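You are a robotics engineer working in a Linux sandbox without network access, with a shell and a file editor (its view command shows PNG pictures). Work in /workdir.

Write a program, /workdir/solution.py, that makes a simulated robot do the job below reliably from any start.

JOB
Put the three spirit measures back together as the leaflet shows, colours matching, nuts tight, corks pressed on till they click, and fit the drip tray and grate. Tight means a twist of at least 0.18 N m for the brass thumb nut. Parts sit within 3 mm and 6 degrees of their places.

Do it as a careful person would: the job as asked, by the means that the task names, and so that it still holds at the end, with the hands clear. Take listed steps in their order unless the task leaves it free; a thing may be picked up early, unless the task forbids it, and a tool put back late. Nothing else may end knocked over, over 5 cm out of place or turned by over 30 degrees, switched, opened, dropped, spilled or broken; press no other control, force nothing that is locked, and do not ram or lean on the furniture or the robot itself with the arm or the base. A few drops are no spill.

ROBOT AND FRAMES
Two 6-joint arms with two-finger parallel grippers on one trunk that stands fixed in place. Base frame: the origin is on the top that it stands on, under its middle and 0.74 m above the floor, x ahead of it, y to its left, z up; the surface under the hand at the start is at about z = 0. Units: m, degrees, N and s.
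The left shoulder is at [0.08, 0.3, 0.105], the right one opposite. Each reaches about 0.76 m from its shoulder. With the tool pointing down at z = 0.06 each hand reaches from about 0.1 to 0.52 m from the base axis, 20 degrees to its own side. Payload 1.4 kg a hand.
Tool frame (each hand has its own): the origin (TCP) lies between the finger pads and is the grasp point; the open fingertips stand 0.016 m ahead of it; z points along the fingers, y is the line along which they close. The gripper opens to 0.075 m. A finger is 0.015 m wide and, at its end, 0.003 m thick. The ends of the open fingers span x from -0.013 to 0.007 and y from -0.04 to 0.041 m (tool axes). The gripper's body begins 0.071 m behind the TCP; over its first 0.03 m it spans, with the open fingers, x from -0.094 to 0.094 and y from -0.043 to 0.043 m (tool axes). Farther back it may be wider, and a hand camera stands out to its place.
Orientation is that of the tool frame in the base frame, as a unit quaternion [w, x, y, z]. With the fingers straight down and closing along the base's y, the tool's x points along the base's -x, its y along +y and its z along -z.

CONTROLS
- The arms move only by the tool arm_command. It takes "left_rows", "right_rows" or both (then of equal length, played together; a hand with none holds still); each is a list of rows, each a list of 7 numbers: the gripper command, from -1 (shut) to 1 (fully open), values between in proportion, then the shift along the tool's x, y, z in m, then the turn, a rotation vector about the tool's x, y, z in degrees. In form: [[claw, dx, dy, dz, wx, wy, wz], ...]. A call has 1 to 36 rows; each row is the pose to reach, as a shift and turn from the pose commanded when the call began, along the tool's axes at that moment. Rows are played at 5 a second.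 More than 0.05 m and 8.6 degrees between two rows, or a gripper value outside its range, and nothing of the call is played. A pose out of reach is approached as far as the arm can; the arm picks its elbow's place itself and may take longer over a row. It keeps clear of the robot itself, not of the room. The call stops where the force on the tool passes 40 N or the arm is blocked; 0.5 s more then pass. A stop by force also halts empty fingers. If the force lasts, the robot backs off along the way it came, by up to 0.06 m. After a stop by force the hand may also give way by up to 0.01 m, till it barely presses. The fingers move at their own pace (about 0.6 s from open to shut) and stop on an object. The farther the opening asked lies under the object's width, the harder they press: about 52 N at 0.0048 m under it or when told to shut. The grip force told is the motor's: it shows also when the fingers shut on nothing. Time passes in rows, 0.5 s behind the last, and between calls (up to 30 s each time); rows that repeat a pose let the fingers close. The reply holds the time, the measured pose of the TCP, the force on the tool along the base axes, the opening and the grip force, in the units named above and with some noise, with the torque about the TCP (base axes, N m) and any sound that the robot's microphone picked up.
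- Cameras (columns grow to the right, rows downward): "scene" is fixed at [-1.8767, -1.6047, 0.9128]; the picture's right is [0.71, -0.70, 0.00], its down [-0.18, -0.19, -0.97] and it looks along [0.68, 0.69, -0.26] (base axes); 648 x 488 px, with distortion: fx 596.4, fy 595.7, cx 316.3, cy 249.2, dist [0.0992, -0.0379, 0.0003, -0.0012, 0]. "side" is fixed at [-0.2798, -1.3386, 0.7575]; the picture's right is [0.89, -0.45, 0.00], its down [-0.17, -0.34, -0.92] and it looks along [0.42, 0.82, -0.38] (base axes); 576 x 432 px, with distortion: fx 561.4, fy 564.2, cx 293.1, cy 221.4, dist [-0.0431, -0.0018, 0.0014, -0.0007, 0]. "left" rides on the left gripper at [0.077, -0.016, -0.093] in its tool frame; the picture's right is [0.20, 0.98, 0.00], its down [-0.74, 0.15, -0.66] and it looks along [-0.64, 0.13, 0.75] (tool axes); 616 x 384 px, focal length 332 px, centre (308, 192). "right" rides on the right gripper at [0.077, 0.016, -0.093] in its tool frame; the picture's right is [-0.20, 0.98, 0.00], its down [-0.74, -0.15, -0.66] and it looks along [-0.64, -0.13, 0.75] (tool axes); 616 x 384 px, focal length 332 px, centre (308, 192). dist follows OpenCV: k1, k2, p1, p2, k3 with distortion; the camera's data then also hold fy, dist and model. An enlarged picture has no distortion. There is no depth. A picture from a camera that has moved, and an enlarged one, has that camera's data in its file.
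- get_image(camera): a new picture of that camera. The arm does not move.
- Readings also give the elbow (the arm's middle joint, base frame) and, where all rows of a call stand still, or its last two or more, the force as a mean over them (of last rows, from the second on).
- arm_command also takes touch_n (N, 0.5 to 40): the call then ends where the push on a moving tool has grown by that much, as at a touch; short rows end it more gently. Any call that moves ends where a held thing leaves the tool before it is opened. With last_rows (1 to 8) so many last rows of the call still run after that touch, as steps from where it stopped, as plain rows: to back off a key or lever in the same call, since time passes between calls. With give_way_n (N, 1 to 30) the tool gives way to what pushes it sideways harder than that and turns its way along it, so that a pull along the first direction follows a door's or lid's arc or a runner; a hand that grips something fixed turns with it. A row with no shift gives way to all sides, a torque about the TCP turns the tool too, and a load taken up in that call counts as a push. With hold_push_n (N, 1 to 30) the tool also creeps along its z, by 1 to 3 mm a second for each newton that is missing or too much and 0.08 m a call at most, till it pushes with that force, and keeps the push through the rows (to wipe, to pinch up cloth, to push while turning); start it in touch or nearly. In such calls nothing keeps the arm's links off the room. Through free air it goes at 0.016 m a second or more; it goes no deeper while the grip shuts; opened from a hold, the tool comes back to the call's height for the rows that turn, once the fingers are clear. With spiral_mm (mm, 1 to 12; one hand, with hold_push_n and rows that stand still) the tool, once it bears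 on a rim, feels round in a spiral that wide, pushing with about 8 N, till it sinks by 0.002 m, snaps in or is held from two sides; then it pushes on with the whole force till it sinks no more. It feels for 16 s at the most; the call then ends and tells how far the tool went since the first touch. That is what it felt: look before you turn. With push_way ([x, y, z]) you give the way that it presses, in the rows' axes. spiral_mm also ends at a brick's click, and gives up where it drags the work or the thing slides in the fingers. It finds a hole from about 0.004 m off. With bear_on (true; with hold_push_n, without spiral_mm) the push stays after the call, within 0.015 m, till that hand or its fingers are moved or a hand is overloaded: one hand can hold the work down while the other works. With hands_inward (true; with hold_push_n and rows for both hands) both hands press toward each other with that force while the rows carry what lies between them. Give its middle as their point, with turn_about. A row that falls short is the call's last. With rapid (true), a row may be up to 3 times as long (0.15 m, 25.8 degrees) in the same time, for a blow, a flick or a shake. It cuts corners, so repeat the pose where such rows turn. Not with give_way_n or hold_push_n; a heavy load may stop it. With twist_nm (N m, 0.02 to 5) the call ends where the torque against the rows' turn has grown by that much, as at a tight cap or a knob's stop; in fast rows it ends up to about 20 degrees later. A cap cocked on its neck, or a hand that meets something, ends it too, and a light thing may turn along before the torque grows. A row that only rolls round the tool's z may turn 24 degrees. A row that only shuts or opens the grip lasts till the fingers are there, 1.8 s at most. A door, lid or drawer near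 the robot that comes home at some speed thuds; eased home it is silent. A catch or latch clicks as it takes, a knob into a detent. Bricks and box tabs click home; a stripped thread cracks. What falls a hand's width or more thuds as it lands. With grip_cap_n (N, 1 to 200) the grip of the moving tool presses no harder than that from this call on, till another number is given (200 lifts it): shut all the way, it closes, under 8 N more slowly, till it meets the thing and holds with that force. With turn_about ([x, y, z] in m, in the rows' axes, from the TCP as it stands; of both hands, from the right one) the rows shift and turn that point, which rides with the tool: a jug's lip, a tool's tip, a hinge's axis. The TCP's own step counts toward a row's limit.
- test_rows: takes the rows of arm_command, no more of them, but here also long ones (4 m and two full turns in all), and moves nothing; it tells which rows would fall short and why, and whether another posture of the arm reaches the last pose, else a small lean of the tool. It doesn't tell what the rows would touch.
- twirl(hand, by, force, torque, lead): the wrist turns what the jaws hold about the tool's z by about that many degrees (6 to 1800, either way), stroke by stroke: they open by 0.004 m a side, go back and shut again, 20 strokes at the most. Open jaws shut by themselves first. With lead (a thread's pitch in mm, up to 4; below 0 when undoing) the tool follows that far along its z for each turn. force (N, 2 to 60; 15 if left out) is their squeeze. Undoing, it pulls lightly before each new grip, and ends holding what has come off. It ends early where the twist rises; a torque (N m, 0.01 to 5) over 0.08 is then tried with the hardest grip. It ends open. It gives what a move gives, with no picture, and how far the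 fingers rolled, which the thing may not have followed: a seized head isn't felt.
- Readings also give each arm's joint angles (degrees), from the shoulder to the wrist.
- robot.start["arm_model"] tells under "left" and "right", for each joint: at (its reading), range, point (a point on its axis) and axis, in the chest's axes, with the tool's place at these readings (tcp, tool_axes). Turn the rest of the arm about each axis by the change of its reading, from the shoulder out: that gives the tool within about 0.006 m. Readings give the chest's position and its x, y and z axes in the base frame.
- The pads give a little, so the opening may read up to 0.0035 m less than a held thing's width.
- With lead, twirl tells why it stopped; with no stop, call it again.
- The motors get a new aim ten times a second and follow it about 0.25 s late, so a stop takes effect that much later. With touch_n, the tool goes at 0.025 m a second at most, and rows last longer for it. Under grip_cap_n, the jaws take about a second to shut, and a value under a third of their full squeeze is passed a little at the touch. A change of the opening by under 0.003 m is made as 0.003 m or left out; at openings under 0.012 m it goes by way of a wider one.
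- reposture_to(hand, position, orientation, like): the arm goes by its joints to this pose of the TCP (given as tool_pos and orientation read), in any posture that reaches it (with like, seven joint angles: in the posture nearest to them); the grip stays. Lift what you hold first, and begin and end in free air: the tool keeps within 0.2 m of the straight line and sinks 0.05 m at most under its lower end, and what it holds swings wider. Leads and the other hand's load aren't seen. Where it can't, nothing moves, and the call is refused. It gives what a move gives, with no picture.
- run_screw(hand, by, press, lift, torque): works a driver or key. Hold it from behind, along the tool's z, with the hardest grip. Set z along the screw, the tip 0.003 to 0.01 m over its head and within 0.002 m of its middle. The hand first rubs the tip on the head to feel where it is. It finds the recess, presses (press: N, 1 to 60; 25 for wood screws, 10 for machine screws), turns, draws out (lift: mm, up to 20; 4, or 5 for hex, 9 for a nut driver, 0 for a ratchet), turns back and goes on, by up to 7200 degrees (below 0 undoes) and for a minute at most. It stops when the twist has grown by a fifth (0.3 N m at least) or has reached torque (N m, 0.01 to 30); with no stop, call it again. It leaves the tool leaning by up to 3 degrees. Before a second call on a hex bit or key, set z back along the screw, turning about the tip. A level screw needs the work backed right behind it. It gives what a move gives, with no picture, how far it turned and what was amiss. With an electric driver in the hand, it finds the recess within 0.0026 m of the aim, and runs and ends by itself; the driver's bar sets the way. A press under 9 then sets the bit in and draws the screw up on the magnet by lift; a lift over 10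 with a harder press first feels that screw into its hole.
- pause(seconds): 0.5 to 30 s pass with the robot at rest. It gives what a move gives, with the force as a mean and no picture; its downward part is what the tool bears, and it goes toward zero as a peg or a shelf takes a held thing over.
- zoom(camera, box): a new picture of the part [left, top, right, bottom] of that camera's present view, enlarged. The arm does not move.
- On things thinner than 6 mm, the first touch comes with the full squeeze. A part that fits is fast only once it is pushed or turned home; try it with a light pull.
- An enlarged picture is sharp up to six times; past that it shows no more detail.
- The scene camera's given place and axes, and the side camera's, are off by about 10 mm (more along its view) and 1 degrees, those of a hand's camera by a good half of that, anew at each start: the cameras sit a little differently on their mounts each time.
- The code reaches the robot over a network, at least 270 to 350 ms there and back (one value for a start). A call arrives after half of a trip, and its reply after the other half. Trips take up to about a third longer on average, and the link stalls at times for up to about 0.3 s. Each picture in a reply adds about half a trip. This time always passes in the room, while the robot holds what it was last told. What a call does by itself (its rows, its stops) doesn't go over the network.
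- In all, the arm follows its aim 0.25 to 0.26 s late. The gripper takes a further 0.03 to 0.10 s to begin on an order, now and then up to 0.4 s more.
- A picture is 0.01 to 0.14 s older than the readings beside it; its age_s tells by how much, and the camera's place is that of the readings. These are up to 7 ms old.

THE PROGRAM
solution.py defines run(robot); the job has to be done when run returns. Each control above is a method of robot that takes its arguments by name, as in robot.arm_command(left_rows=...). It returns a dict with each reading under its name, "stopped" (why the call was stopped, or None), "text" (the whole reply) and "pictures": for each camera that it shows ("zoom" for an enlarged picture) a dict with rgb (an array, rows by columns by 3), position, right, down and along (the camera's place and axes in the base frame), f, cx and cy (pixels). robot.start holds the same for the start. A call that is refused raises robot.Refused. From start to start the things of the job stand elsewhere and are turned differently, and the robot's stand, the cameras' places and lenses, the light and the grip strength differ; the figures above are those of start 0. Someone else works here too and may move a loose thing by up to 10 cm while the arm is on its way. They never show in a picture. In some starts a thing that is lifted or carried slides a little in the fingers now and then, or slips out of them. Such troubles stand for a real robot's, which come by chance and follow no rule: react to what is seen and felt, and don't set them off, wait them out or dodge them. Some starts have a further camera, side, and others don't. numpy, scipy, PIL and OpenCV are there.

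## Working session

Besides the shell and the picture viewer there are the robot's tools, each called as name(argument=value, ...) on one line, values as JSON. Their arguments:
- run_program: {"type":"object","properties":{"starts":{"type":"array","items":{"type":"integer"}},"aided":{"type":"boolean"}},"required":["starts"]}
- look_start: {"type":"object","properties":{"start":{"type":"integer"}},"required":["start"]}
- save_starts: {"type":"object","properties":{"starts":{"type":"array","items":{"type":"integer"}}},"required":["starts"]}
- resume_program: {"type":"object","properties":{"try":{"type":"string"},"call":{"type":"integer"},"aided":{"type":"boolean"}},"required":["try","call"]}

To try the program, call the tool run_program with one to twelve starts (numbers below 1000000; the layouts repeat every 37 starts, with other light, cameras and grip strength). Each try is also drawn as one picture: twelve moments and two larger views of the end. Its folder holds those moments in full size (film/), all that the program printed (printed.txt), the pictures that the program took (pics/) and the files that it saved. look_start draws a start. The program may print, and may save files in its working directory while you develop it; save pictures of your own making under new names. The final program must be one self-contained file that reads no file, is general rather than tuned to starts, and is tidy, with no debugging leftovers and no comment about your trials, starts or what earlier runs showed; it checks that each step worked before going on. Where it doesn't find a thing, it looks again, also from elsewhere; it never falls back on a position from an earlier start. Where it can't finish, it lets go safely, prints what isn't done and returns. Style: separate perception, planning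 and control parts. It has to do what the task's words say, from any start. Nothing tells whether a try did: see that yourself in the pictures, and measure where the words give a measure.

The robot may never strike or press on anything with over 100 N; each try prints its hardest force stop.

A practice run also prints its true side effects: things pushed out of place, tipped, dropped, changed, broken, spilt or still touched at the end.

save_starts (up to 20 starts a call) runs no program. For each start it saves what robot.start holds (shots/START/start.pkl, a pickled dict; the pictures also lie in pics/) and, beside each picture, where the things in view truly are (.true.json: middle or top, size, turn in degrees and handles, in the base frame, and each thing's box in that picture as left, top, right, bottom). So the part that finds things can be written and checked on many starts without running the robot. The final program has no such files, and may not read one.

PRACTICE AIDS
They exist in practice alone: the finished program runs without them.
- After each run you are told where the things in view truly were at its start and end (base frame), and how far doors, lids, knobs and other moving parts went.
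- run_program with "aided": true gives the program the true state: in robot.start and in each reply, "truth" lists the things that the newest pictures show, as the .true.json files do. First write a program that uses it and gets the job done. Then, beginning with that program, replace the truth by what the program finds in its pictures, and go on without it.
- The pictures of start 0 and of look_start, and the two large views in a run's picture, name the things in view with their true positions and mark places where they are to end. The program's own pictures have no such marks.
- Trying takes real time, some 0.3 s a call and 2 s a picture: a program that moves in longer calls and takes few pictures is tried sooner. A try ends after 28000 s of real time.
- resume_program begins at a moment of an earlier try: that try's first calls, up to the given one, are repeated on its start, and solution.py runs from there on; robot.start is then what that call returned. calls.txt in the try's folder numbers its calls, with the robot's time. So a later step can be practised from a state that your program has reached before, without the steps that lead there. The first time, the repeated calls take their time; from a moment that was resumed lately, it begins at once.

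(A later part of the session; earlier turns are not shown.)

```bash
cd /workdir; cat src/head.py src/geom.py src/coll.py
```

```text
"""Puts the bank of three spirit measures together with two arms and their hand cameras."""
import copy
import itertools

import cv2
import numpy as np
from scipy import ndimage
from scipy.spatial.transform import Rotation

HANDS = ('left', 'right')
UP = np.array([0.0, 0.0, 1.0])


# ---------------------------------------------------------------- geometry

def unit(v):
    v = np.asarray(v, float)
    return v / (np.linalg.norm(v, axis=-1, keepdims=True) + 1e-12)


def wrap(angle):
    return (angle + np.pi) % (2 * np.pi) - np.pi


def about(axis, angle):
    """The rotation matrices about axis 0, 1 or 2 for an angle or an array of angles."""
    angle = np.asarray(angle, float)
    i, j = (axis + 1) % 3, (axis + 2) % 3
    R = np.zeros(angle.shape + (3, 3))
    R[..., axis, axis] = 1
    R[..., i, i] = R[..., j, j] = np.cos(angle)
    R[..., j, i] = np.sin(angle)
    R[..., i, j] = -np.sin(angle)
    return R


def turn_of(R):
    return Rotation.from_matrix(R).as_rotvec()


def turn_by(vector):
    return Rotation.from_rotvec(vector).as_matrix()


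def turn_between(a, b):
    """The smallest rotation that takes direction a to direction b."""
    axis = np.cross(a, b)
    return turn_by(unit(axis) * np.arctan2(np.linalg.norm(axis), np.dot(a, b)))


def heading_of(v):
    return np.arctan2(v[1], v[0])


def corners_of(low, high):
    return np.array(list(itertools.product(*zip(low, high))))


class Pose:
    """A rigid transform, or an array of them: p is the origin, the columns of R are the axes."""

    def __init__(self, p=(0, 0, 0), R=None):
        self.p = np.array(p, float)
        self.R = np.eye(3) if R is None else np.array(R, float)

    @staticmethod
    def stack(poses):
        return Pose([pose.p for pose in poses], [pose.R for pose in poses])

    def __getitem__(self, index):
        return Pose(self.p[index], self.R[index])

    def __matmul__(self, other):
        if isinstance(other, Pose):
            return Pose(self.p + (self.R @ other.p[..., None])[..., 0], self.R @ other.R)
        return np.asarray(other, float) @ self.R.T + self.p

    def inv(self):
        return Pose(-self.R.T @ self.p, self.R.T)

    def shifted(self, d):
        return Pose(self.p + d, self.R)

    def raised(self, height):
        return self.shifted(height * UP)

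    def nudged(self, x, pivot):
        """Shifted by x[:3] and turned by the rotation vector x[3:] about the pivot."""
        turn = turn_by(x[3:])
        return Pose(pivot + turn @ (self.p - pivot) + x[:3], turn @ self.R)

    def offset_from(self, other, pivot):
        """The x for which other.nudged(x, pivot) is this pose."""
        turn = self.R @ other.R.T
        return np.r_[self.p - pivot - turn @ (other.p - pivot), turn_of(turn)]

    def toward(self, other, share):
        return self.nudged(share * other.offset_from(self, self.p), self.p)


# ---------------------------------------------------------------- kinematics
# Joints: base yaw, shoulder, elbow, wrist pitch, wrist swing, roll (radians, the same senses for both arms).

ARM_BASE = {'left': np.array([0.06, 0.3, 0.105]), 'right': np.array([0.06, -0.3, 0.105])}
SHOULDER, UPPER_ARM, FOREARM = np.array([0.02, 0, 0]), np.array([0, 0, 0.264]), np.array([0.245, 0, 0.06])
WRIST, HAND = np.array([0.074, 0, 0]), np.array([0.044, 0, 0.1663])
TOOL_AT_ZERO = np.array([[0, 0, 1.0], [0, 1, 0], [-1, 0, 0]])
JOINT_LOW = np.radians([-148, -88, -88, -88, -88, -118])
JOINT_HIGH = np.radians([148, 118, 80, 88, 88, 118])


def arm_frames(hand, q):
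    """For joint angles (..., 6): the places of shoulder, elbow, wrist, swing joint and TCP, and the link axes."""
    q = np.asarray(q, float)
    base = about(2, q[..., 0])
    upper, fore, wrist = (base @ about(1, q[..., 1:n].sum(-1)) for n in (2, 3, 4))
    tool = wrist @ about(2, q[..., 4]) @ about(0, q[..., 5]) @ TOOL_AT_ZERO
    steps = [ARM_BASE[hand] + base @ SHOULDER, upper @ UPPER_ARM, fore @ FOREARM, wrist @ WRIST, tool @ HAND]
    return np.cumsum(steps, axis=0), (base, upper, fore, wrist, tool)


def forward(hand, q):
    places, axes = arm_frames(hand, q)
    return Pose(places[-1], axes[-1])


def jacobian(hand, q):
    """How the TCP shifts and the tool turns for a small turn of each joint."""
    places, (base, _, _, wrist, tool) = arm_frames(hand, q)
    axes = np.array([UP, base[:, 1], base[:, 1], base[:, 1], wrist[:, 2], tool[:, 2]])
    on_axis = np.array([ARM_BASE[hand], *places[:4], places[3]])
    return np.vstack([np.cross(axes, places[-1] - on_axis).T, axes.T])


def inverse(hand, p, R):
    """Joint angles for tool places (..., 3) and orientations (..., 3, 3); NaN where the arm is too short."""
    w = p - R @ HAND - ARM_BASE[hand]
    yaw = np.arctan2(w[..., 1], w[..., 0])
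    rest = about(2, -yaw) @ R @ TOOL_AT_ZERO.T
    swing = np.arcsin(np.clip(rest[..., 1, 0], -1, 1))
    pitch = np.arctan2(-rest[..., 2, 0], rest[..., 0, 0])
    rest = about(2, -swing) @ about(1, -pitch) @ rest
    out = np.hypot(w[..., 0], w[..., 1]) - SHOULDER[0] - WRIST[0] * np.cos(pitch)
    up = w[..., 2] + WRIST[0] * np.sin(pitch)
    span, upper = np.hypot(out, up), UPPER_ARM[2]
    cosine = (upper ** 2 + span ** 2 - FOREARM @ FOREARM) / (2 * upper * span)
    shoulder = np.arctan2(out, up) - np.arccos(np.where(np.abs(cosine) < 1, cosine, np.nan))
    fore = np.arctan2(FOREARM[2], FOREARM[0]) - np.arctan2(up - upper * np.cos(shoulder), out - upper * np.sin(shoulder))
    roll = np.arctan2(rest[..., 2, 1], rest[..., 1, 1])
    return np.stack([yaw, shoulder, fore - shoulder, pitch - fore, swing, roll], axis=-1)


def joint_room(q):
    """Degrees to the nearest joint limit; far below zero where there is no solution."""
    return np.degrees(np.nan_to_num(np.minimum(q - JOINT_LOW, JOINT_HIGH - q).min(-1), nan=-9))


def tool_axes(heading, lean):
    """Fingers down and closing level, the camera facing 'heading', the fingertips leaning that way by 'lean'."""
    return about(2, heading) @ about(1, np.pi / 2 - np.asarray(lean)) @ TOOL_AT_ZERO


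def mirrored(hand, degrees):
    """Joint angles for either hand from those of the right one."""
    return np.radians(degrees) * ((-1, 1, 1, 1, -1, -1) if hand == 'left' else 1)


# ---------------------------------------------------------------- planning: room and paths

FINGER_BALLS = np.array([       # x, distance outside the pad, z, radius (tool axes)
    [-0.003, 0.0015, 0.012, 0.004], [-0.005, 0.002, 0.005, 0.005], [-0.012, 0.002, -0.002, 0.005],
    [-0.003, 0.002, -0.003, 0.005], [-0.006, 0.004, -0.013, 0.007], [-0.020, 0.004, -0.015, 0.007],
    [-0.007, 0.008, -0.029, 0.010], [-0.028, 0.008, -0.031, 0.010], [-0.008, 0.011, -0.047, 0.013],
    [-0.032, 0.011, -0.047, 0.013], [-0.052, 0.011, -0.049, 0.013], [-0.009, 0.012, -0.066, 0.015],
    [-0.034, 0.012, -0.066, 0.015], [-0.058, 0.012, -0.066, 0.015], [-0.080, 0.012, -0.070, 0.015]])
BODY_BALLS = np.array(
    [[x, y, -0.086, 0.017] for x in (-0.011, -0.034, -0.057, -0.079) for y in (-0.028, 0.0, 0.028)]
    + [[-0.044, 0.0, z, 0.032] for z in (-0.115, -0.14, -0.166)])
CAMERA_BALLS = np.array([[0.0, 0.003, -0.122, 0.008], [0.02, 0.007, -0.117, 0.008], [0.04, 0.011, -0.112, 0.008],
                         [0.06, 0.014, -0.107, 0.008], [0.085, 0.018, -0.103, 0.022]])
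TRUNK_POSTS = [(0.0, 0.0, 0.049, 0.042), (0.0, 0.0, 0.041, 0.1)]
TRUNK_BALLS = np.array([[-0.37 * z, 0.0, 0.1 + z, 0.026] for z in np.arange(0, 0.45, 0.025)] + [[-0.13, 0.0, 0.63, 0.1]])
ARM_RADIUS = 0.044          # of the base column and the upper arm, as the hand has to respect them


def side_of(hand):
    return 1 if hand == 'right' else -1


def hand_balls(hand, gap, load=None):
    """Balls (x, y, z, radius) in the tool frame that cover the hand and what it holds."""
    finger = FINGER_BALLS + (0, gap / 2, 0, 0)
    balls = [finger, finger * (1, -1, 1, 1), BODY_BALLS, CAMERA_BALLS * (1, side_of(hand), 1, 1)]
    return np.vstack(balls if load is None else balls + [load])


def arm_balls(hand, q, balls):
    """Centres (n, m, 3) and radii (m) of the hand's balls and of those that cover the arm, for postures (n, 6)."""
    (shoulder, elbow, wrist, swing, tcp), axes = arm_frames(hand, q)
    crook = elbow + axes[2] @ (0.04, 0, 0.06)
    links = [(shoulder + (elbow - shoulder) * t, 0.04) for t in (0.4, 0.6, 0.8, 1.0)]
    links += [(crook + (wrist - crook) * t, 0.036) for t in (0.0, 0.25, 0.5, 0.75, 1.0)]
    links += [((wrist + swing) / 2, 0.038), (swing + axes[3] @ (0, 0, 0.055), 0.036)]
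    centres = np.concatenate([tcp[:, None] + balls[:, :3] @ axes[4].swapaxes(1, 2),
                              np.stack([centre for centre, _ in links], axis=1)], axis=1)
    return centres, np.r_[balls[:, 3], [radius for _, radius in links]]


def own_clearance(hand, q, centres, radii):
    """The least gap between the hand's balls and the arm's own base column and upper arm."""
    places, axes = arm_frames(hand, q)
    along, rel = axes[1][:, None, :, 2], centres - places[0][:, None]
    upper = np.linalg.norm(rel - along * (rel * along).sum(-1, keepdims=True).clip(0, UPPER_ARM[2]), axis=-1)
    rel = centres - ARM_BASE[hand]
    column = np.linalg.norm(rel - UP * rel[..., 2:].clip(None, 0), axis=-1)
    return (np.minimum(upper, column) - radii).min(1) - ARM_RADIUS


class Obstacles:
    """The room and the upright cylinders, boxes and balls that an arm has to keep clear of."""

    def __init__(self, room=None):
        self.room, self.posts, self.boxes, self.balls = room, list(TRUNK_POSTS), [], TRUNK_BALLS

    def add_post(self, x, y, radius, top):
        self.posts.append((x, y, radius, top))

    def add_box(self, pose, low, high):
        self.boxes.append((pose, np.add(low, high) / 2, np.subtract(high, low) / 2))

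    def distance(self, points):
        """From each point (..., 3) to the nearest obstacle."""
        shape, points = points.shape[:-1], points.reshape(-1, 3).astype(np.float32)
        x, y, radius, top = np.array(self.posts, np.float32).T
        out, up = np.hypot(points[:, :1] - x, points[:, 1:2] - y) - radius, points[:, 2:] - top
        nearest = (np.hypot(out.clip(0), up.clip(0)) + np.maximum(out, up).clip(None, 0)).min(1)
        for pose, middle, half in self.boxes:
            out = np.abs((points - pose.p) @ pose.R - middle) - half
            nearest = np.minimum(nearest, np.linalg.norm(out.clip(0), axis=1) + out.max(1).clip(None, 0))
        centres, radii = self.balls[:, :3].astype(np.float32), self.balls[:, 3].astype(np.float32)
        squared = (points ** 2).sum(1)[:, None] - 2 * points @ centres.T + (centres ** 2).sum(1)
        nearest = np.minimum(nearest, (np.sqrt(squared.clip(0)) - radii).min(1))
        if self.room:
            nearest = np.minimum(nearest, self.room.distance(points))
        return nearest.reshape(shape)

    def clearance(self, hand, q, balls, table_margin=0.0):
        """The least gap between the arm and the obstacles or the table, for postures (n, 6).

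        Near the fingertips the table counts as table_margin farther away, so that they may go down to it."""
        q = np.atleast_2d(q)
        valid = joint_room(q) > 0
        gaps = np.full(len(q), -1.0)
        if valid.any():
            centres, radii = arm_balls(hand, q[valid], balls)
            near_tips = np.r_[balls[:, 2] > -0.035, np.zeros(len(radii) - len(balls), bool)]
            above_table = centres[..., 2] + table_margin * near_tips
            gaps[valid] = np.minimum((np.minimum(self.distance(centres), above_table) - radii).min(1),
                                     own_clearance(hand, q[valid], centres[:, :len(balls)], balls[:, 3]))
        return gaps


JOINT_LEVER = np.array([0.45, 0.45, 0.35, 0.3, 0.3, 0.25])     # rough travel of the hand (m) per radian


def travel(a, b):
    return np.linalg.norm((np.asarray(b) - a) * JOINT_LEVER, axis=-1)


def plan_path(hand, start, goal, obstacles, balls, margin=0.025):
    """Corners of a joint path from start to goal. Close to its ends it may be as tight as they are."""
    ends = np.clip([start, goal], JOINT_LOW + 1e-3, JOINT_HIGH - 1e-3)
    allowed = np.minimum(obstacles.clearance(hand, ends, balls), margin) - 0.002

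    def is_free(a, b):
        q = np.linspace(a, b, int(travel(a, b) / 0.012) + 2)
        need = np.minimum(margin, np.minimum(allowed[0] + 0.15 * travel(ends[0], q), allowed[1] + 0.15 * travel(ends[1], q)))
        return (obstacles.clearance(hand, q, balls) >= need).all()

    def shortened(path):
        kept = [0]
        while kept[-1] < len(path) - 1:
            kept.append(next(j for j in range(len(path) - 1, kept[-1], -1)
                             if j == kept[-1] + 1 or is_free(path[kept[-1]], path[j])))
        return [path[i] for i in kept]

    if is_free(*ends):
        return list(ends)
    random = np.random.default_rng(0)
    middle = ends.mean(0)
    lifts = [np.radians([0, -s, -e, 0, 0, 0]) for s, e in ((12, 0), (12, 12), (30, 0), (25, 20), (45, 5))]
    routes = [[middle + lift] for lift in lifts] + [[ends[0] + a, ends[1] + b] for a in lifts for b in lifts]
    routes += [[end + lift] for end in ends for lift in lifts]
    for route in sorted(([ends[0], *via, ends[1]] for via in routes), key=lambda r: travel(r[:-1], r[1:]).sum()):
        if all(is_free(a, b) for a, b in zip(route, route[1:])):
            return shortened(route)
    trees = [[[ends[0]]], [[ends[1]]]]
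    for attempt in range(1200):
        grown, other = trees[attempt % 2], trees[1 - attempt % 2]
        aim = ends[0] + random.uniform(-0.2, 1.2) * (ends[1] - ends[0]) + random.normal(size=6) * 0.5
        branch = min(grown, key=lambda b: travel(b[-1], aim))
        tip = branch[-1] + (aim - branch[-1]) * min(1, 0.12 / travel(branch[-1], aim))
        if is_free(branch[-1], tip):
            grown.append(branch + [tip])
            link = min(other, key=lambda b: travel(b[-1], tip))
            if is_free(tip, link[-1]):
                path = grown[-1] + link[::-1]
                return shortened(path[::-1] if attempt % 2 else path)
    return None
```

```bash
cd /workdir; cat src/things.py
```

```text
# ---------------------------------------------------------------- the things of the job
# Station frame: the origin is on the table under the green rod, x points to the back, y to the red rod.

COLOURS = ('red', 'green', 'yellow')
ROD_Y = {'red': 0.085, 'green': 0.0, 'yellow': -0.085}
ROD_TOP = {'red': 0.1893, 'green': 0.2033, 'yellow': 0.2233}
PIN_LENGTH, THREAD_LENGTH = 0.0245, 0.01
PLATE_LOW, PLATE_HIGH = (-0.102, -0.1342, 0.0), (0.039, 0.1342, 0.0056)
BEAM_LOW, BEAM_HIGH = (-0.0276, -0.1243, 0.0534), (0.0276, 0.1243, 0.078)
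SEAT_RADIUS, SEAT_TOP = 0.01524, 0.0944
RIB_TOP, TRAY_X = 0.0097, -0.0698
CORNERS = ((1, 1), (1, -1), (-1, -1), (-1, 1))


def rod_shape(colour):
    top = ROD_TOP[colour]
    thread = top - PIN_LENGTH - THREAD_LENGTH
    shape = Shape()
    shape.cylinder(SEAT_RADIUS, BEAM_HIGH[2], 0.0911, rims=(0.5, 1))
    shape.circle(0.0134, SEAT_TOP)
    shape.posts.append((0, 0, 0.0134, 0.0911, SEAT_TOP))
    shape.cylinder(0.00397, SEAT_TOP, thread, rims=(0, 0), step=0.0025)
    shape.cylinder(0.00394, thread, top - PIN_LENGTH, rims=(0, 0), weight=0.5)
    shape.cylinder(0.0028, top - 0.023, top - 0.0013, rims=(0, 0.5), step=0.0015)
    shape.circle(0.002, top)
    return shape


def base_shape():
    """The station with nothing on it."""
    shape = Shape()
    shape.box(PLATE_LOW, PLATE_HIGH, weight=0)
    (front, right, _), (back, left, top) = PLATE_LOW, PLATE_HIGH
    for x in (front, back):
        shape.line((x, right + 0.008, top), (x, left - 0.008, top), step=0.006)
    shape.box(BEAM_LOW, BEAM_HIGH, rounding=0.0016, step=0.004)
    for side in (1, -1):
        shape.line((front + 0.008, side * left, top), (back - 0.008, side * left, top), step=0.004)
        shape.box((-0.02, side * 0.11 - 0.008, 0), (0.02, side * 0.11 + 0.008, BEAM_LOW[2]), weight=0)
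        for x, y, half in ((TRAY_X, 0.113, (0.014, 0.0017)), (-0.1003, 0.075, (0.0017, 0.014)),
                           (-0.0393, 0.075, (0.0017, 0.014))):
            middle = np.array([x, side * y])
            shape.box((*middle - half, top), (*middle + half, RIB_TOP), step=0.0042)
    for colour, y in ROD_Y.items():
        shape.include(rod_shape(colour), np.array([0, y, 0]))
        shape.outline([(-0.0282, y + 0.019 + i * 0.0082, 0.0654 + j * 0.00745) for i, j in CORNERS])
        shape.line((-0.028, y, 0.0613), (-0.046, y, 0.0613), 0.0039)
        shape.box((-0.052, y - 0.003, 0.0466), (-0.027, y + 0.003, 0.0646), weight=0)
    return shape


# Fingers, in the tool frame, with y counted outward from the pad.
FINGER_EDGES = np.array([
    [[3.3, 0, 16], [-7.4, 0, 16.1]], [[-7.4, 0, 16.1], [-23.7, 0, -2.1]], [[3.3, 0, 16], [3.6, 2.2, 16.5]],
    [[3.6, 3.1, 15.6], [3.8, 7.7, -11.3]], [[3.8, 7.7, -11.3], [2.3, 13.1, -22.6]]]) / 1000
FINGER_HULLS = [np.array(corners) / 1000 for corners in (
    [[3.5, 0, 16.5], [-7.5, 0, 16.5], [3.6, 3.2, 16.5], [-7.5, 3.2, 16.5],
     [3.8, 0, -11], [3.8, 7.8, -11], [-32, 0, -11], [-32, 7.8, -11]],
    [[3.8, 0, -11], [3.8, 7.8, -11], [-32, 0, -11], [-32, 7.8, -11],
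     [3.8, 2, -70], [3.8, 25, -70], [0, 27, -48], [-85, 2, -70], [-85, 25, -70]])]
PALM_HULL = corners_of((-0.094, -0.045, -0.1), (0.007, 0.045, -0.068))
FINGER_TIP = np.array([[0.0033, 0, 0.016], [-0.0074, 0, 0.016]])
FULL_OPENING = 0.075


def fingers_shape(gap):
    shape = Shape()
    for side in (1, -1):
        for a, b in (FINGER_EDGES + (0, gap / 2, 0)) * (1, side, 1):
            shape.line(a, b, step=0.0015)
    return shape


def nominal_mount(hand):
    """The hand camera's pose in the tool frame, as built."""
    side = side_of(hand)
    right, along = unit([-0.2022 * side, 0.9793, 0]), unit([-0.6428, -0.1327 * side, 0.7545])
    return Pose((0.0775, 0.016 * side, -0.0935), np.c_[right, np.cross(along, right), along])


class Kind:
    """A sort of part. Its frame stands in the middle of its foot, z up as it sits when fitted.

    grasps are tool poses in that frame, symmetries the poses in which the part looks the same, and rests the
    ways it can lie on the table. It is held by a place 'width' wide, with 'squeeze' newtons."""

    def __init__(self, name, colour, shape, half_size, height, width, squeeze, grasps, symmetries, rests):
        self.name, self.colour, self.shape, self.half_size, self.height = name, colour, shape, np.array(half_size), height
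        self.width, self.squeeze, self.rests = width, squeeze, rests
        self.grasps, self.symmetries = Pose.stack(grasps), Pose.stack(symmetries)
        self.round = half_size[0] == half_size[1]
        self.middle = np.array([0, 0, height / 2])
        around = np.radians(np.arange(0, 360, 30 if self.round else 90) + 45)
        rim = np.c_[np.cos(around), np.sin(around)] * half_size * (1.04 if self.round else 2 ** 0.5)
        self.hull = np.array([(x, y, z) for x, y in rim for z in (0, height)])
        cells = [max(1, round(size / 0.016)) for size in (2 * half_size[0], 2 * half_size[1], height)]
        grid = itertools.product(*[(np.arange(n) + 0.5) / n - 0.5 for n in cells])
        self.cells = np.array([c for c in grid if not self.round or np.hypot(*c[:2]) < 0.4]) * (*2 * self.half_size, height)
        self.cells += self.middle
        self.cell_radius = min(0.011, 0.7 * height)


def grasp_at(point, heading, lean, floor, depth=0.009):
    """The tool with the given point between its pads, raised where its tips would reach below 'floor'."""
    tool = Pose(point, tool_axes(heading, lean)) @ Pose((0.003, 0, -depth))
    return tool.raised(max(0.0, floor - (tool @ FINGER_TIP)[:, 2].min()))


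def round_kind(name, colour, profile, rings, squeeze, hold, floor, depth=0.009, reversible=True):
    radius, height = np.max(profile, axis=0)
    grasps = [grasp_at((0, 0, hold), 0, lean, floor, depth) for lean in LEANS]
    turned_over = Pose((0, 0, height), about(1, np.pi))
    spins = [Pose(R=about(2, spin)) for spin in np.radians(np.arange(0, 360, 10))]
    rests = [Pose(), Pose((-height / 2, 0, radius), about(1, np.pi / 2))] + [turned_over] * (not reversible)
    return Kind(name, colour, Shape().turned(profile, rings), (radius, radius), height, 2 * radius, squeeze, grasps,
                spins, rests)


def drum_kind(name, colour, radius, height, chamfer, hole, squeeze, floor):
    low, high = chamfer, height - chamfer
    rings = [(radius, low, 1), (radius, high, 1), (radius - chamfer, height, 0.4), (radius - chamfer, 0, 0.4),
             (hole, height, 1), (hole, 0, 1)]
    profile = [(radius - chamfer, 0), (radius, low), (radius, high), (radius - chamfer, height)]
    return round_kind(name, colour, profile, rings, squeeze, height / 2, floor)


def tube_kind(colour, height):
    radius = 0.01955
    rings = [(radius, z, weight) for edge, weight in ((0, 0.3), (BAND[0], 1), (BAND[1], 1)) for z in (edge, height - edge)]
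    return round_kind(colour + ' tube', colour, [(radius, 0), (radius, height)], rings, 20, height - 0.028, 0.01, depth=0.005)


def head_kind(colour):
    profile = [(0.015, 0), (0.015, 0.002), (0.0152, 0.004), (0.0152, 0.0075), (0.02145, 0.0075), (0.02145, 0.0194), (0.0209, 0.02)]
    rings = [(0.02145, 0.0075, 1), (0.02145, 0.0194, 1), (0.0209, 0.02, 0.4), (0.00555, 0.02, 1), (0.0145, 0, 0.3)]
    return round_kind(colour + ' head', colour, profile, rings, 30, 0.0135, 0.005, reversible=False)


def cork_kind():
    profile = [(0.0112, 0), (0.01155, 0.0174), (0.0089, 0.0298)]
    rings = [(0.0112, 0, 1), (0.01155, 0.0174, 0.5), (0.0089, 0.0298, 1), (0.0042, 0, 1), (0.0028, 0.0298, 1)]
    return round_kind('cork', 'tan', profile, rings, 200, 0.011, 0.002, reversible=False)


def long_kind(name, shape, half_size, height, width, holds, floor):
    """Each hold is a point and the heading of the thin wall or the edges that are pinched there."""
    grasps = [grasp_at(point, heading + turn, lean, floor) for point, heading in holds for turn in (0, np.pi)
              for lean in np.radians(np.arange(-60, 61, 10))]
    return Kind(name, None, shape, half_size, height, width, 200, grasps, [Pose(), Pose(R=about(2, np.pi))], [Pose()])


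def tray_kind():
    shape = Shape()
    shape.box((-0.0272, -0.11, 0), (0.0272, 0.11, 0.0173), rounding=0.0013, step=0.004)
    shape.outline([(0.025 * i, 0.1072 * j, 0.0173) for i, j in CORNERS], step=0.004, weight=0.3)
    holds = [((-0.026, y, 0.013), np.pi / 2) for y in np.arange(-3, 4) * 0.025] + [((-0.004, y, 0.013), 0) for y in (0.1087, -0.1087)]
    return long_kind('tray', shape, (0.0272, 0.11), 0.0173, 0.003, holds, 0.0065)


def grate_kind():
    shape = Shape()
    for x in np.arange(-2, 3) * 0.01018:
        shape.box((x - 0.00255, -0.1055, 0.01), (x + 0.00255, 0.1055, 0.0128), weight=0)
        shape.outline([(x + 0.00255 * i, 0.1055 * j, 0.0128) for i, j in CORNERS], step=0.005)
    for y in (0.042, -0.042):
        shape.box((-0.0015, y - 0.0118, 0.0128), (0.0015, y + 0.0118, 0.026), step=0.002)
    return long_kind('grate', shape, (0.023, 0.1055), 0.026, 0.024, [((0, 0.042, 0.021), 0)], 0.0148)


SPIGOT, TRAY_FLOOR = 0.007, 0.003
BAND = (0.0112, 0.0158)         # of a tube, from either end
LEANS = np.radians(np.arange(-175, 181, 5))
RING = drum_kind('ring', 'orange', 0.02205, 0.008, 0.0005, 0.0157, 8, 0.001)
FLOAT = drum_kind('float', 'blue', 0.0105, 0.0171, 0.0006, 0.00585, 25, 0.003)
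NUT = drum_kind('nut', 'yellow', 0.0133, 0.012, 0.0004, 0.0053, 25, 0.0025)
TUBES = {colour: tube_kind(colour, height) for colour, height in zip(COLOURS, (0.055, 0.069, 0.089))}
HEADS = {colour: head_kind(colour) for colour in COLOURS}
CORK, TRAY, GRATE = cork_kind(), tray_kind(), grate_kind()
```

```bash
cd /workdir; cat src/track.py src/calib.py
```

```text
# ---------------------------------------------------------------- perception: fitting shapes to pictures

SLACK = 0.0003              # a solid does not hide what lies this little under its skin
EDGE_CONTRAST = 0.05        # change of log colour per pixel that counts as half an edge


class Shape:
    """Edge samples of a rigid thing, and the solids that may hide them."""

    def __init__(self):
        self.rows = np.zeros((0, 8))    # point, tangent, signed radius of a rounded edge, weight
        self.boxes = []                 # low corner, high corner
        self.posts = []                 # x, y, radius, bottom, top

    def _add(self, points, tangents, radius, weight):
        ones = np.ones((len(points), 1))
        self.rows = np.vstack([self.rows, np.hstack([points, tangents * ones, radius * ones, weight * ones])])

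    def line(self, a, b, radius=0.0, step=0.003, weight=1.0, taper=0.0):
        a, b = np.array(a, float), np.array(b, float)
        n = max(2, round(np.linalg.norm(b - a) / step))
        share = (np.arange(n)[:, None] + 0.5) / n
        for side in (1, -1) if radius else (0,):
            self._add(a + share * (b - a), unit(b - a), side * (radius + taper * share), weight)

    def outline(self, corners, **options):
        for a, b in zip(corners, np.roll(corners, 1, axis=0)):
            self.line(a, b, **options)

    def circle(self, radius, z, x=0.0, y=0.0, step=0.002, weight=1.0):
        t = np.linspace(0, 2 * np.pi, max(12, round(2 * np.pi * radius / step)), endpoint=False)
        self._add(np.c_[x + radius * np.cos(t), y + radius * np.sin(t), z + 0 * t],
                  np.c_[-np.sin(t), np.cos(t), 0 * t], 0.0, weight)

    def cylinder(self, radius, bottom, top, x=0.0, y=0.0, step=0.002, rims=(1, 1), weight=1.0):
        self.line((x, y, bottom), (x, y, top), radius, step, weight)
        for z, rim in zip((bottom, top), rims):
            if rim:
                self.circle(radius, z, x, y, step, weight * rim)
        self.posts.append((x, y, radius, bottom, top))

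    def turned(self, profile, rings, step=0.0012):
        """A round body from its outer profile of (radius, z), with rings of (radius, z, weight) that show on it."""
        for (r0, z0), (r1, z1) in zip(profile, profile[1:]):
            if z1 - z0 > 2 * step:
                self.line((0, 0, z0), (0, 0, z1), r0, step, taper=r1 - r0)
            slices = 1 + int(abs(r1 - r0) / 0.0007) if z1 > z0 else 0
            for a, b in zip(np.arange(slices) / max(slices, 1), np.arange(1, slices + 1) / max(slices, 1)):
                radius = min(r0 + (r1 - r0) * a, r0 + (r1 - r0) * b)
                self.posts.append((0, 0, radius, z0 + (z1 - z0) * a - SLACK * (a > 0), z0 + (z1 - z0) * b + SLACK * (b < 1)))
        for radius, z, weight in rings:
            self.circle(radius, z, step=step, weight=weight)
        return self

    def box(self, low, high, rounding=0.0, step=0.003, weight=1.0):
        ends = np.array([np.add(low, rounding), np.subtract(high, rounding)])
        for axis in range(3):
            if weight and ends[1, axis] - ends[0, axis] > step:
                for i, j in ((0, 0), (0, 1), (1, 0), (1, 1)):
                    a = np.empty(3)
                    a[axis], a[axis - 1], a[axis - 2] = ends[0, axis], ends[i, axis - 1], ends[j, axis - 2]
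                    b = a.copy()
                    b[axis] = ends[1, axis]
                    self.line(a, b, rounding, step, weight)
        self.boxes.append((np.add(low, 0.3 * rounding), np.subtract(high, 0.3 * rounding)))

    def include(self, other, at, weight=1.0):
        rows = other.rows.copy()
        rows[:, :3] += at
        rows[:, 7] *= weight
        self.rows = np.vstack([self.rows, rows[rows[:, 7] > 0]])
        self.boxes += [(low + at, high + at) for low, high in other.boxes]
        self.posts += [(x + at[0], y + at[1], r, z0 + at[2], z1 + at[2]) for x, y, r, z0, z1 in other.posts]

    def edges(self, eye):
        """Where the samples lie as seen from the eye: rounded edges move out to their silhouette."""
        points, tangents, radius = self.rows[:, :3], self.rows[:, 3:6], self.rows[:, 6:7]
        across = np.cross(tangents, points - eye)
        distance = np.linalg.norm(across, axis=1, keepdims=True) + 1e-9
        sine = np.clip(radius / distance, -0.9, 0.9)
        across /= distance
        return points + radius * (across * np.sqrt(1 - sine ** 2) + np.cross(tangents, across) * sine)

    def hides(self, points, eye):
        """Which of the points the solids hide from the eye."""
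        ray = eye - points
        ray[np.abs(ray) < 1e-9] = 1e-9
        hidden = np.zeros(len(points), bool)
        for low, high in self.boxes:
            t0, t1 = (low + SLACK - points) / ray, (high - SLACK - points) / ray
            hidden |= np.minimum(t0, t1).max(1).clip(0) < np.maximum(t0, t1).min(1).clip(None, 1)
        flat = (ray[:, :2] ** 2).sum(1)
        for x, y, radius, bottom, top in self.posts:
            rel = points[:, :2] - (x, y)
            middle = -(rel * ray[:, :2]).sum(1) / flat
            half = np.sqrt(np.maximum(middle ** 2 - ((rel ** 2).sum(1) - (radius - SLACK) ** 2) / flat, 0))
            t0, t1 = (bottom + SLACK - points[:, 2]) / ray[:, 2], (top - SLACK - points[:, 2]) / ray[:, 2]
            hidden |= (np.maximum(middle - half, np.minimum(t0, t1)).clip(0)
                       < np.minimum(middle + half, np.maximum(t0, t1)).clip(None, 1))
        return hidden


class Picture:
    """One picture with its lens; 'camera' is the camera's pose in whichever frame the caller works in."""

    def __init__(self, data, camera):
        self.rgb = np.asarray(data['rgb'])[:, :, :3]
        self.f, self.centre = data['f'], np.array([data['cx'], data['cy']]) - 0.5
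        self.size = np.array(self.rgb.shape[1::-1])
        self.camera, self.maps = camera, {}
        self.blocked = np.zeros(self.rgb.shape[:2], np.uint8)
        self.tone = np.log(cv2.GaussianBlur(self.rgb.astype(np.float32), (0, 0), 0.7) + 20)

    def project(self, points):
        local = self.camera.inv() @ points
        depth = np.maximum(local[..., 2:], 1e-3)
        return self.centre + self.f * local[..., :2] / depth

    def ray(self, pixels):
        xy = (np.asarray(pixels, float) - self.centre) / self.f
        return np.concatenate([xy, np.ones(xy.shape[:-1] + (1,))], axis=-1) @ self.camera.R.T

    def on_level(self, pixels, z):
        ray = self.ray(pixels)
        return self.camera.p + ray * ((z - self.camera.p[2]) / ray[..., 2:])

    def shows(self, pixels, border=3):
        """Which of the pixels lie in the picture and clear of the hand."""
        inside = ((pixels >= border) & (pixels <= self.size - 1 - border)).all(-1)
        u, v = np.clip(pixels, 0, self.size - 1).round().astype(int).T
        return inside & (self.blocked[v, u].T == 0)

    def block(self, points, grow=0.0):
        """Marks the outline of a convex body, given by its corners, as hidden."""
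        local = self.camera.inv() @ points
        local = local[local[:, 2] > 0.005]
        if len(local) > 2:
            pixels = np.clip(self.centre + self.f * local[:, :2] / local[:, 2:], -2e4, 2e4)
            hull = cv2.convexHull(pixels.round().astype(np.int32))
            cv2.fillConvexPoly(self.blocked, hull, 1)
            cv2.polylines(self.blocked, [hull], True, 1, 3 + round(2 * grow * self.f / local[:, 2].mean()))

    def sample(self, image, pixels):
        pixels = pixels.astype(np.float32)
        return cv2.remap(image, pixels[..., 0], pixels[..., 1], cv2.INTER_LINEAR, borderMode=cv2.BORDER_REPLICATE)

    def edge_strength(self, pixels, normals, reach):
        """Contrast across each sample's edge at whole steps from -reach to reach along its normal."""
        steps = np.arange(-reach - 1, reach + 2)[None, :, None]
        line = pixels[:, None] + steps * normals[:, None]
        along = normals[:, None, ::-1] * (1.3, -1.3)
        profile = sum(self.sample(self.tone, line + k * along) for k in (-1, 0, 1)) / 3
        strength = np.linalg.norm(profile[:, 2:] - profile[:, :-2], axis=2) / 2
        return strength * self.shows(line[:, 1:-1].reshape(-1, 2), 1).reshape(strength.shape)

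    def edge_maps(self, scale):
        """At that scale, for eight directions, how much each pixel looks like an edge across that direction."""
        if scale not in self.maps:
            tone = cv2.resize(self.tone, None, fx=scale, fy=scale, interpolation=cv2.INTER_AREA)
            gx, gy = cv2.Sobel(tone, -1, 1, 0) / 8, cv2.Sobel(tone, -1, 0, 1) / 8
            xx, xy, yy = (gx * gx).sum(2), (gx * gy).sum(2), (gy * gy).sum(2)
            angles = np.arange(8, dtype=np.float32)[:, None, None] * np.float32(np.pi / 8)
            across = np.sqrt(np.abs(xx * np.cos(angles) ** 2 + xy * np.sin(2 * angles) + yy * np.sin(angles) ** 2))
            strength = np.maximum(across - np.roll(across, 4, axis=0), 0)
            self.maps[scale] = strength / (strength + EDGE_CONTRAST)
        size = self.maps[scale].shape[:0:-1]
        clear = cv2.resize(self.blocked.astype(np.float32), size, interpolation=cv2.INTER_AREA) == 0
        return [cv2.GaussianBlur(np.where(clear, edges, np.float32(0.15)), (0, 0), 1.0) for edges in self.maps[scale]]

    def view_of(self, shape, pose):
        """The visible edge samples of a shape: indices, points, pixels and unit normals in the picture."""
        eye = pose.inv() @ self.camera.p
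        local = shape.edges(eye)
        points = pose @ local
        pixels = self.project(points)
        index = np.flatnonzero(self.shows(pixels) & ((points - self.camera.p) @ self.camera.R[:, 2] > 0.02))
        index = index[~shape.hides(local[index], eye)]
        tangents = unit(self.project(points[index] + 1e-4 * shape.rows[index, 3:6] @ pose.R.T) - pixels[index])
        return index, points[index], pixels[index], tangents[:, ::-1] * (1, -1)


def best_shift(picture, shape, poses, reach, covariance):
    """Of the poses, each moved across the view by up to reach (m), the one whose edges fit the picture best.

    Along the line of sight it is put where the covariance of its place makes it likeliest."""
    local = picture.camera.inv() @ (poses[0] @ shape.rows[:, :3].mean(0))
    depth = max(0.03, local[2])
    across = np.c_[np.eye(2), -local[:2] / depth] @ picture.camera.R.T
    to_space = covariance @ across.T @ np.linalg.inv(across @ covariance @ across.T)
    span = reach * picture.f / depth
    scale = 0.75 ** max(0, round(np.log(24 / span) / np.log(0.75)))
    k = int(span * scale) + 1
    maps = [np.pad(edges, k + 1, constant_values=0.15) for edges in picture.edge_maps(scale)]
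    dv, du = np.mgrid[-k:k + 1, -k:k + 1]
    best = (0.0, poses[0])
    for pose in poses:
        index, _, pixels, normals = picture.view_of(shape, pose)
        bins = np.round(np.arctan2(normals[:, 1], normals[:, 0]) * 8 / np.pi).astype(int) % 8
        score = np.zeros(du.shape, np.float32)
        for (u, v), b, w in zip(((pixels + 0.5) * scale + 0.5).round().astype(int), bins, shape.rows[index, 7]):
            score += w * maps[b][v:v + 2 * k + 1, u:u + 2 * k + 1]
        score *= (1 - 0.1 * (du ** 2 + dv ** 2) / k ** 2) / (shape.rows[index, 7].sum() + 10)
        if len(index) >= 8 and score.max() > best[0]:
            shift = np.array([du.flat[score.argmax()], dv.flat[score.argmax()]]) * depth / picture.f / scale
            best = (score.max(), pose.shifted(to_space @ shift))
    return best[1]


def match_edges(picture, shape, pose, blur):
    """Pairs each visible sample with the picture's likeliest edge within about 'blur' pixels."""
    index, points, pixels, normals = picture.view_of(shape, pose)
    if not len(index):
        return index, points, pixels, normals, np.zeros(0), np.zeros(0)
    reach = int(2.5 * blur) + 2
    strength = picture.edge_strength(pixels, normals, reach)
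    before, here, after = strength[:, :-2], strength[:, 1:-1], strength[:, 2:]
    peak = (here >= before) & (here > after) & (before > 0) & (after > 0)
    offsets = np.arange(1 - reach, reach) + 0.5 * (before - after) / np.minimum(before + after - 2 * here, -1e-6)
    odds = peak * here ** 2 / (here ** 2 + EDGE_CONTRAST ** 2) * np.exp(-0.5 * (np.where(peak, offsets, 0) / blur) ** 2)
    best = (np.arange(len(index)), odds.argmax(1))
    return index, points, pixels, normals, np.where(odds[best] > 0, offsets[best], 0), odds[best]


class Fit:
    """A fitted pose, what the pictures alone tell about it, and the share of the shape's edges that were found."""

    def __init__(self, pose, pivot, information, support, count):
        self.pose, self.pivot, self.information, self.support, self.count = pose, pivot, information, support, count


def fit_shape(pictures, shape, guess, spread, pivot=None, reach=0.003, starts=None, blur=0.0015):
    """Fits a shape's pose to pictures. The guess holds within 'spread' (six deviations or their covariance).

    It first seeks as far as 'reach' round the starts, or round the guess."""
    pivot = guess.p if pivot is None else pivot
    spread = np.asarray(spread, float)
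    covariance = spread if spread.ndim == 2 else np.diag(spread ** 2)
    prior, pose = np.linalg.inv(covariance), best_shift(pictures[0], shape, starts or [guess], reach, covariance[:3, :3])
    if reach > 0.015:
        pose = best_shift(pictures[0], shape, [pose], reach / 3, covariance[:3, :3])
    for share in (1, 1, 0.7, 0.5, 0.35, 0.25, 0.15, 0, 0, 0):
        information, pull, found, total, count = np.zeros((6, 6)), np.zeros(6), 0.0, 1e-9, 0
        for picture in pictures:
            pixel = np.linalg.norm(pose @ shape.rows[:, :3].mean(0) - picture.camera.p) / picture.f
            width = max(share * blur / pixel, 0.00025 / pixel, 1.0)
            index, points, pixels, normals, offsets, odds = match_edges(picture, shape, pose, width)
            local = picture.camera.inv() @ points
            slope = np.c_[normals, -(normals * local[:, :2]).sum(1) / local[:, 2]] * picture.f / local[:, 2:]
            slope = slope @ picture.camera.R.T
            jacobian = np.c_[slope, np.cross(points - pivot, slope)]
            weight = odds * shape.rows[index, 7]
            information += jacobian.T @ (jacobian * weight[:, None]) / (2 * width) ** 2
            pull += jacobian.T @ (weight * offsets) / (2 * width) ** 2
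            found, total, count = found + weight.sum(), total + shape.rows[index, 7].sum(), count + len(index)
        step = np.linalg.solve(information + prior, pull - prior @ pose.offset_from(guess, pivot))
        pose = pose.nudged(step, pivot)
    return Fit(pose, pivot, information, found / total, count)


# ---------------------------------------------------------------- perception: where the hands truly are

def gravity_torques(hand, q):
    """Roughly what the arm's weight puts on each joint (N m)."""
    (shoulder, elbow, wrist, swing, tcp), axes = arm_frames(hand, q)
    masses = [((shoulder + elbow) / 2, 1.3), ((elbow + wrist) / 2, 1.3), (swing + axes[3] @ (0, 0, 0.04), 0.4),
              (tcp + axes[4] @ (-0.04, 0, -0.115), 0.9)]
    pitch = axes[0][:, 1]
    joints = [(shoulder, pitch, 0), (elbow, pitch, 1), (wrist, pitch, 2), (swing, axes[3][:, 2], 3),
              (swing, axes[4][:, 2], 3)]
    return np.array([0.0] + [9.81 * np.cross(UP, sum(m * (c - place) for c, m in masses[first:])) @ axis
                             for place, axis, first in joints])


class Calibration:
    """A Kalman filter for the station's place and for how the links stray from the joint readings.

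    Each joint has an offset, a give under gravity, a play, and a part that holds for the present posture only."""

    LOCAL = np.radians([0.2, 0.25, 0.25, 0.35, 0.35, 0.35])
    SPREAD = np.r_[np.radians([1, 1, 1, 2.5, 2.5, 2.5, 0, 0.15, 0.15, 0.7, 0.7, 0.7, 0, 0, 0, 0.3, 0.3, 0.3]), LOCAL]
    FIT_NOISE = np.diag([0.00015] * 3 + [0.001] * 3) ** 2

    def __init__(self):
        size = len(self.SPREAD)
        self.slots = {hand: 3 + size * i + np.arange(size) for i, hand in enumerate(HANDS)}
        self.state = np.zeros(3 + 2 * size)
        self.covariance = np.diag(np.r_[0.02, 0.02, 0.06, self.SPREAD, self.SPREAD] ** 2)
        self.mounts = {hand: nominal_mount(hand) for hand in HANDS}

    @property
    def station(self):
        return Pose((*self.state[:2], 0), about(2, self.state[2]))

    def place_station(self, pose):
        self.state[:3] = (*pose.p[:2], heading_of(pose.R[:, 0]))

    @staticmethod
    def terms(hand, q):
        load = gravity_torques(hand, q)
        return np.hstack([np.eye(6), np.diag(load), np.diag(np.tanh(load / 0.1)), np.eye(6)])

    def stray(self, hand, q):
        return self.terms(hand, q) @ self.state[self.slots[hand]]

    def tool(self, hand, reading):
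        return forward(hand, reading + self.stray(hand, reading))

    def camera(self, hand, reading):
        return self.tool(hand, reading) @ self.mounts[hand]

    def moved(self, hand, distance):
        """The farther the hand has gone, the less of the last posture's own error is left."""
        local, kept = self.slots[hand][-6:], np.exp(-distance / 0.25)
        self.state[local] *= kept
        self.covariance[local] *= kept
        self.covariance[:, local] *= kept
        self.covariance[local, local] += (1 - kept ** 2) * self.LOCAL ** 2

    def apparent_shift(self, hand, reading, pivot):
        """How each entry of the state shifts and turns the station about the pivot, as this camera sees it."""
        effect = np.zeros((6, len(self.state)))
        effect[0, 0] = effect[1, 1] = effect[5, 2] = 1
        effect[:3, 2] = np.cross(UP, pivot - self.station.p)
        joints = jacobian(hand, reading)
        joints[:3] += np.cross(joints[3:].T, pivot - forward(hand, reading).p).T
        effect[:, self.slots[hand]] = -joints @ self.terms(hand, reading)
        return effect

    def spread(self, hand, reading, pivot):
        effect = self.apparent_shift(hand, reading, pivot)
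        return effect @ self.covariance @ effect.T + self.FIT_NOISE

    def learn(self, hand, reading, fit):
        """Takes in a fit of the station that was made with this filter's station as guess and its spread."""
        spread = self.spread(hand, reading, fit.pivot)
        gain = self.covariance @ self.apparent_shift(hand, reading, fit.pivot).T @ np.linalg.inv(spread)
        self.state += gain @ fit.pose.offset_from(self.station, fit.pivot)
        self.covariance -= gain @ (spread - np.linalg.inv(np.linalg.inv(spread) + fit.information)) @ gain.T


def fit_mount(hand, pictures):
    """Where the camera sits on the hand, from pictures of the open fingers that are set in the tool frame."""
    mount, shape = nominal_mount(hand), fingers_shape(FULL_OPENING)
    spread = [0.005] * 3 + [0.004] * 3
    fits = [fit_shape(pictures, shape, Pose(), spread, mount.p, reach=0.014, starts=[Pose(mount.R[:, 2] * depth)], blur=0.001)
            for depth in (-0.008, -0.004, 0.0, 0.004, 0.008)]
    best = max(fits, key=lambda fit: fit.support)
    return best.pose.inv() @ mount if best.support > 0.55 else None
```

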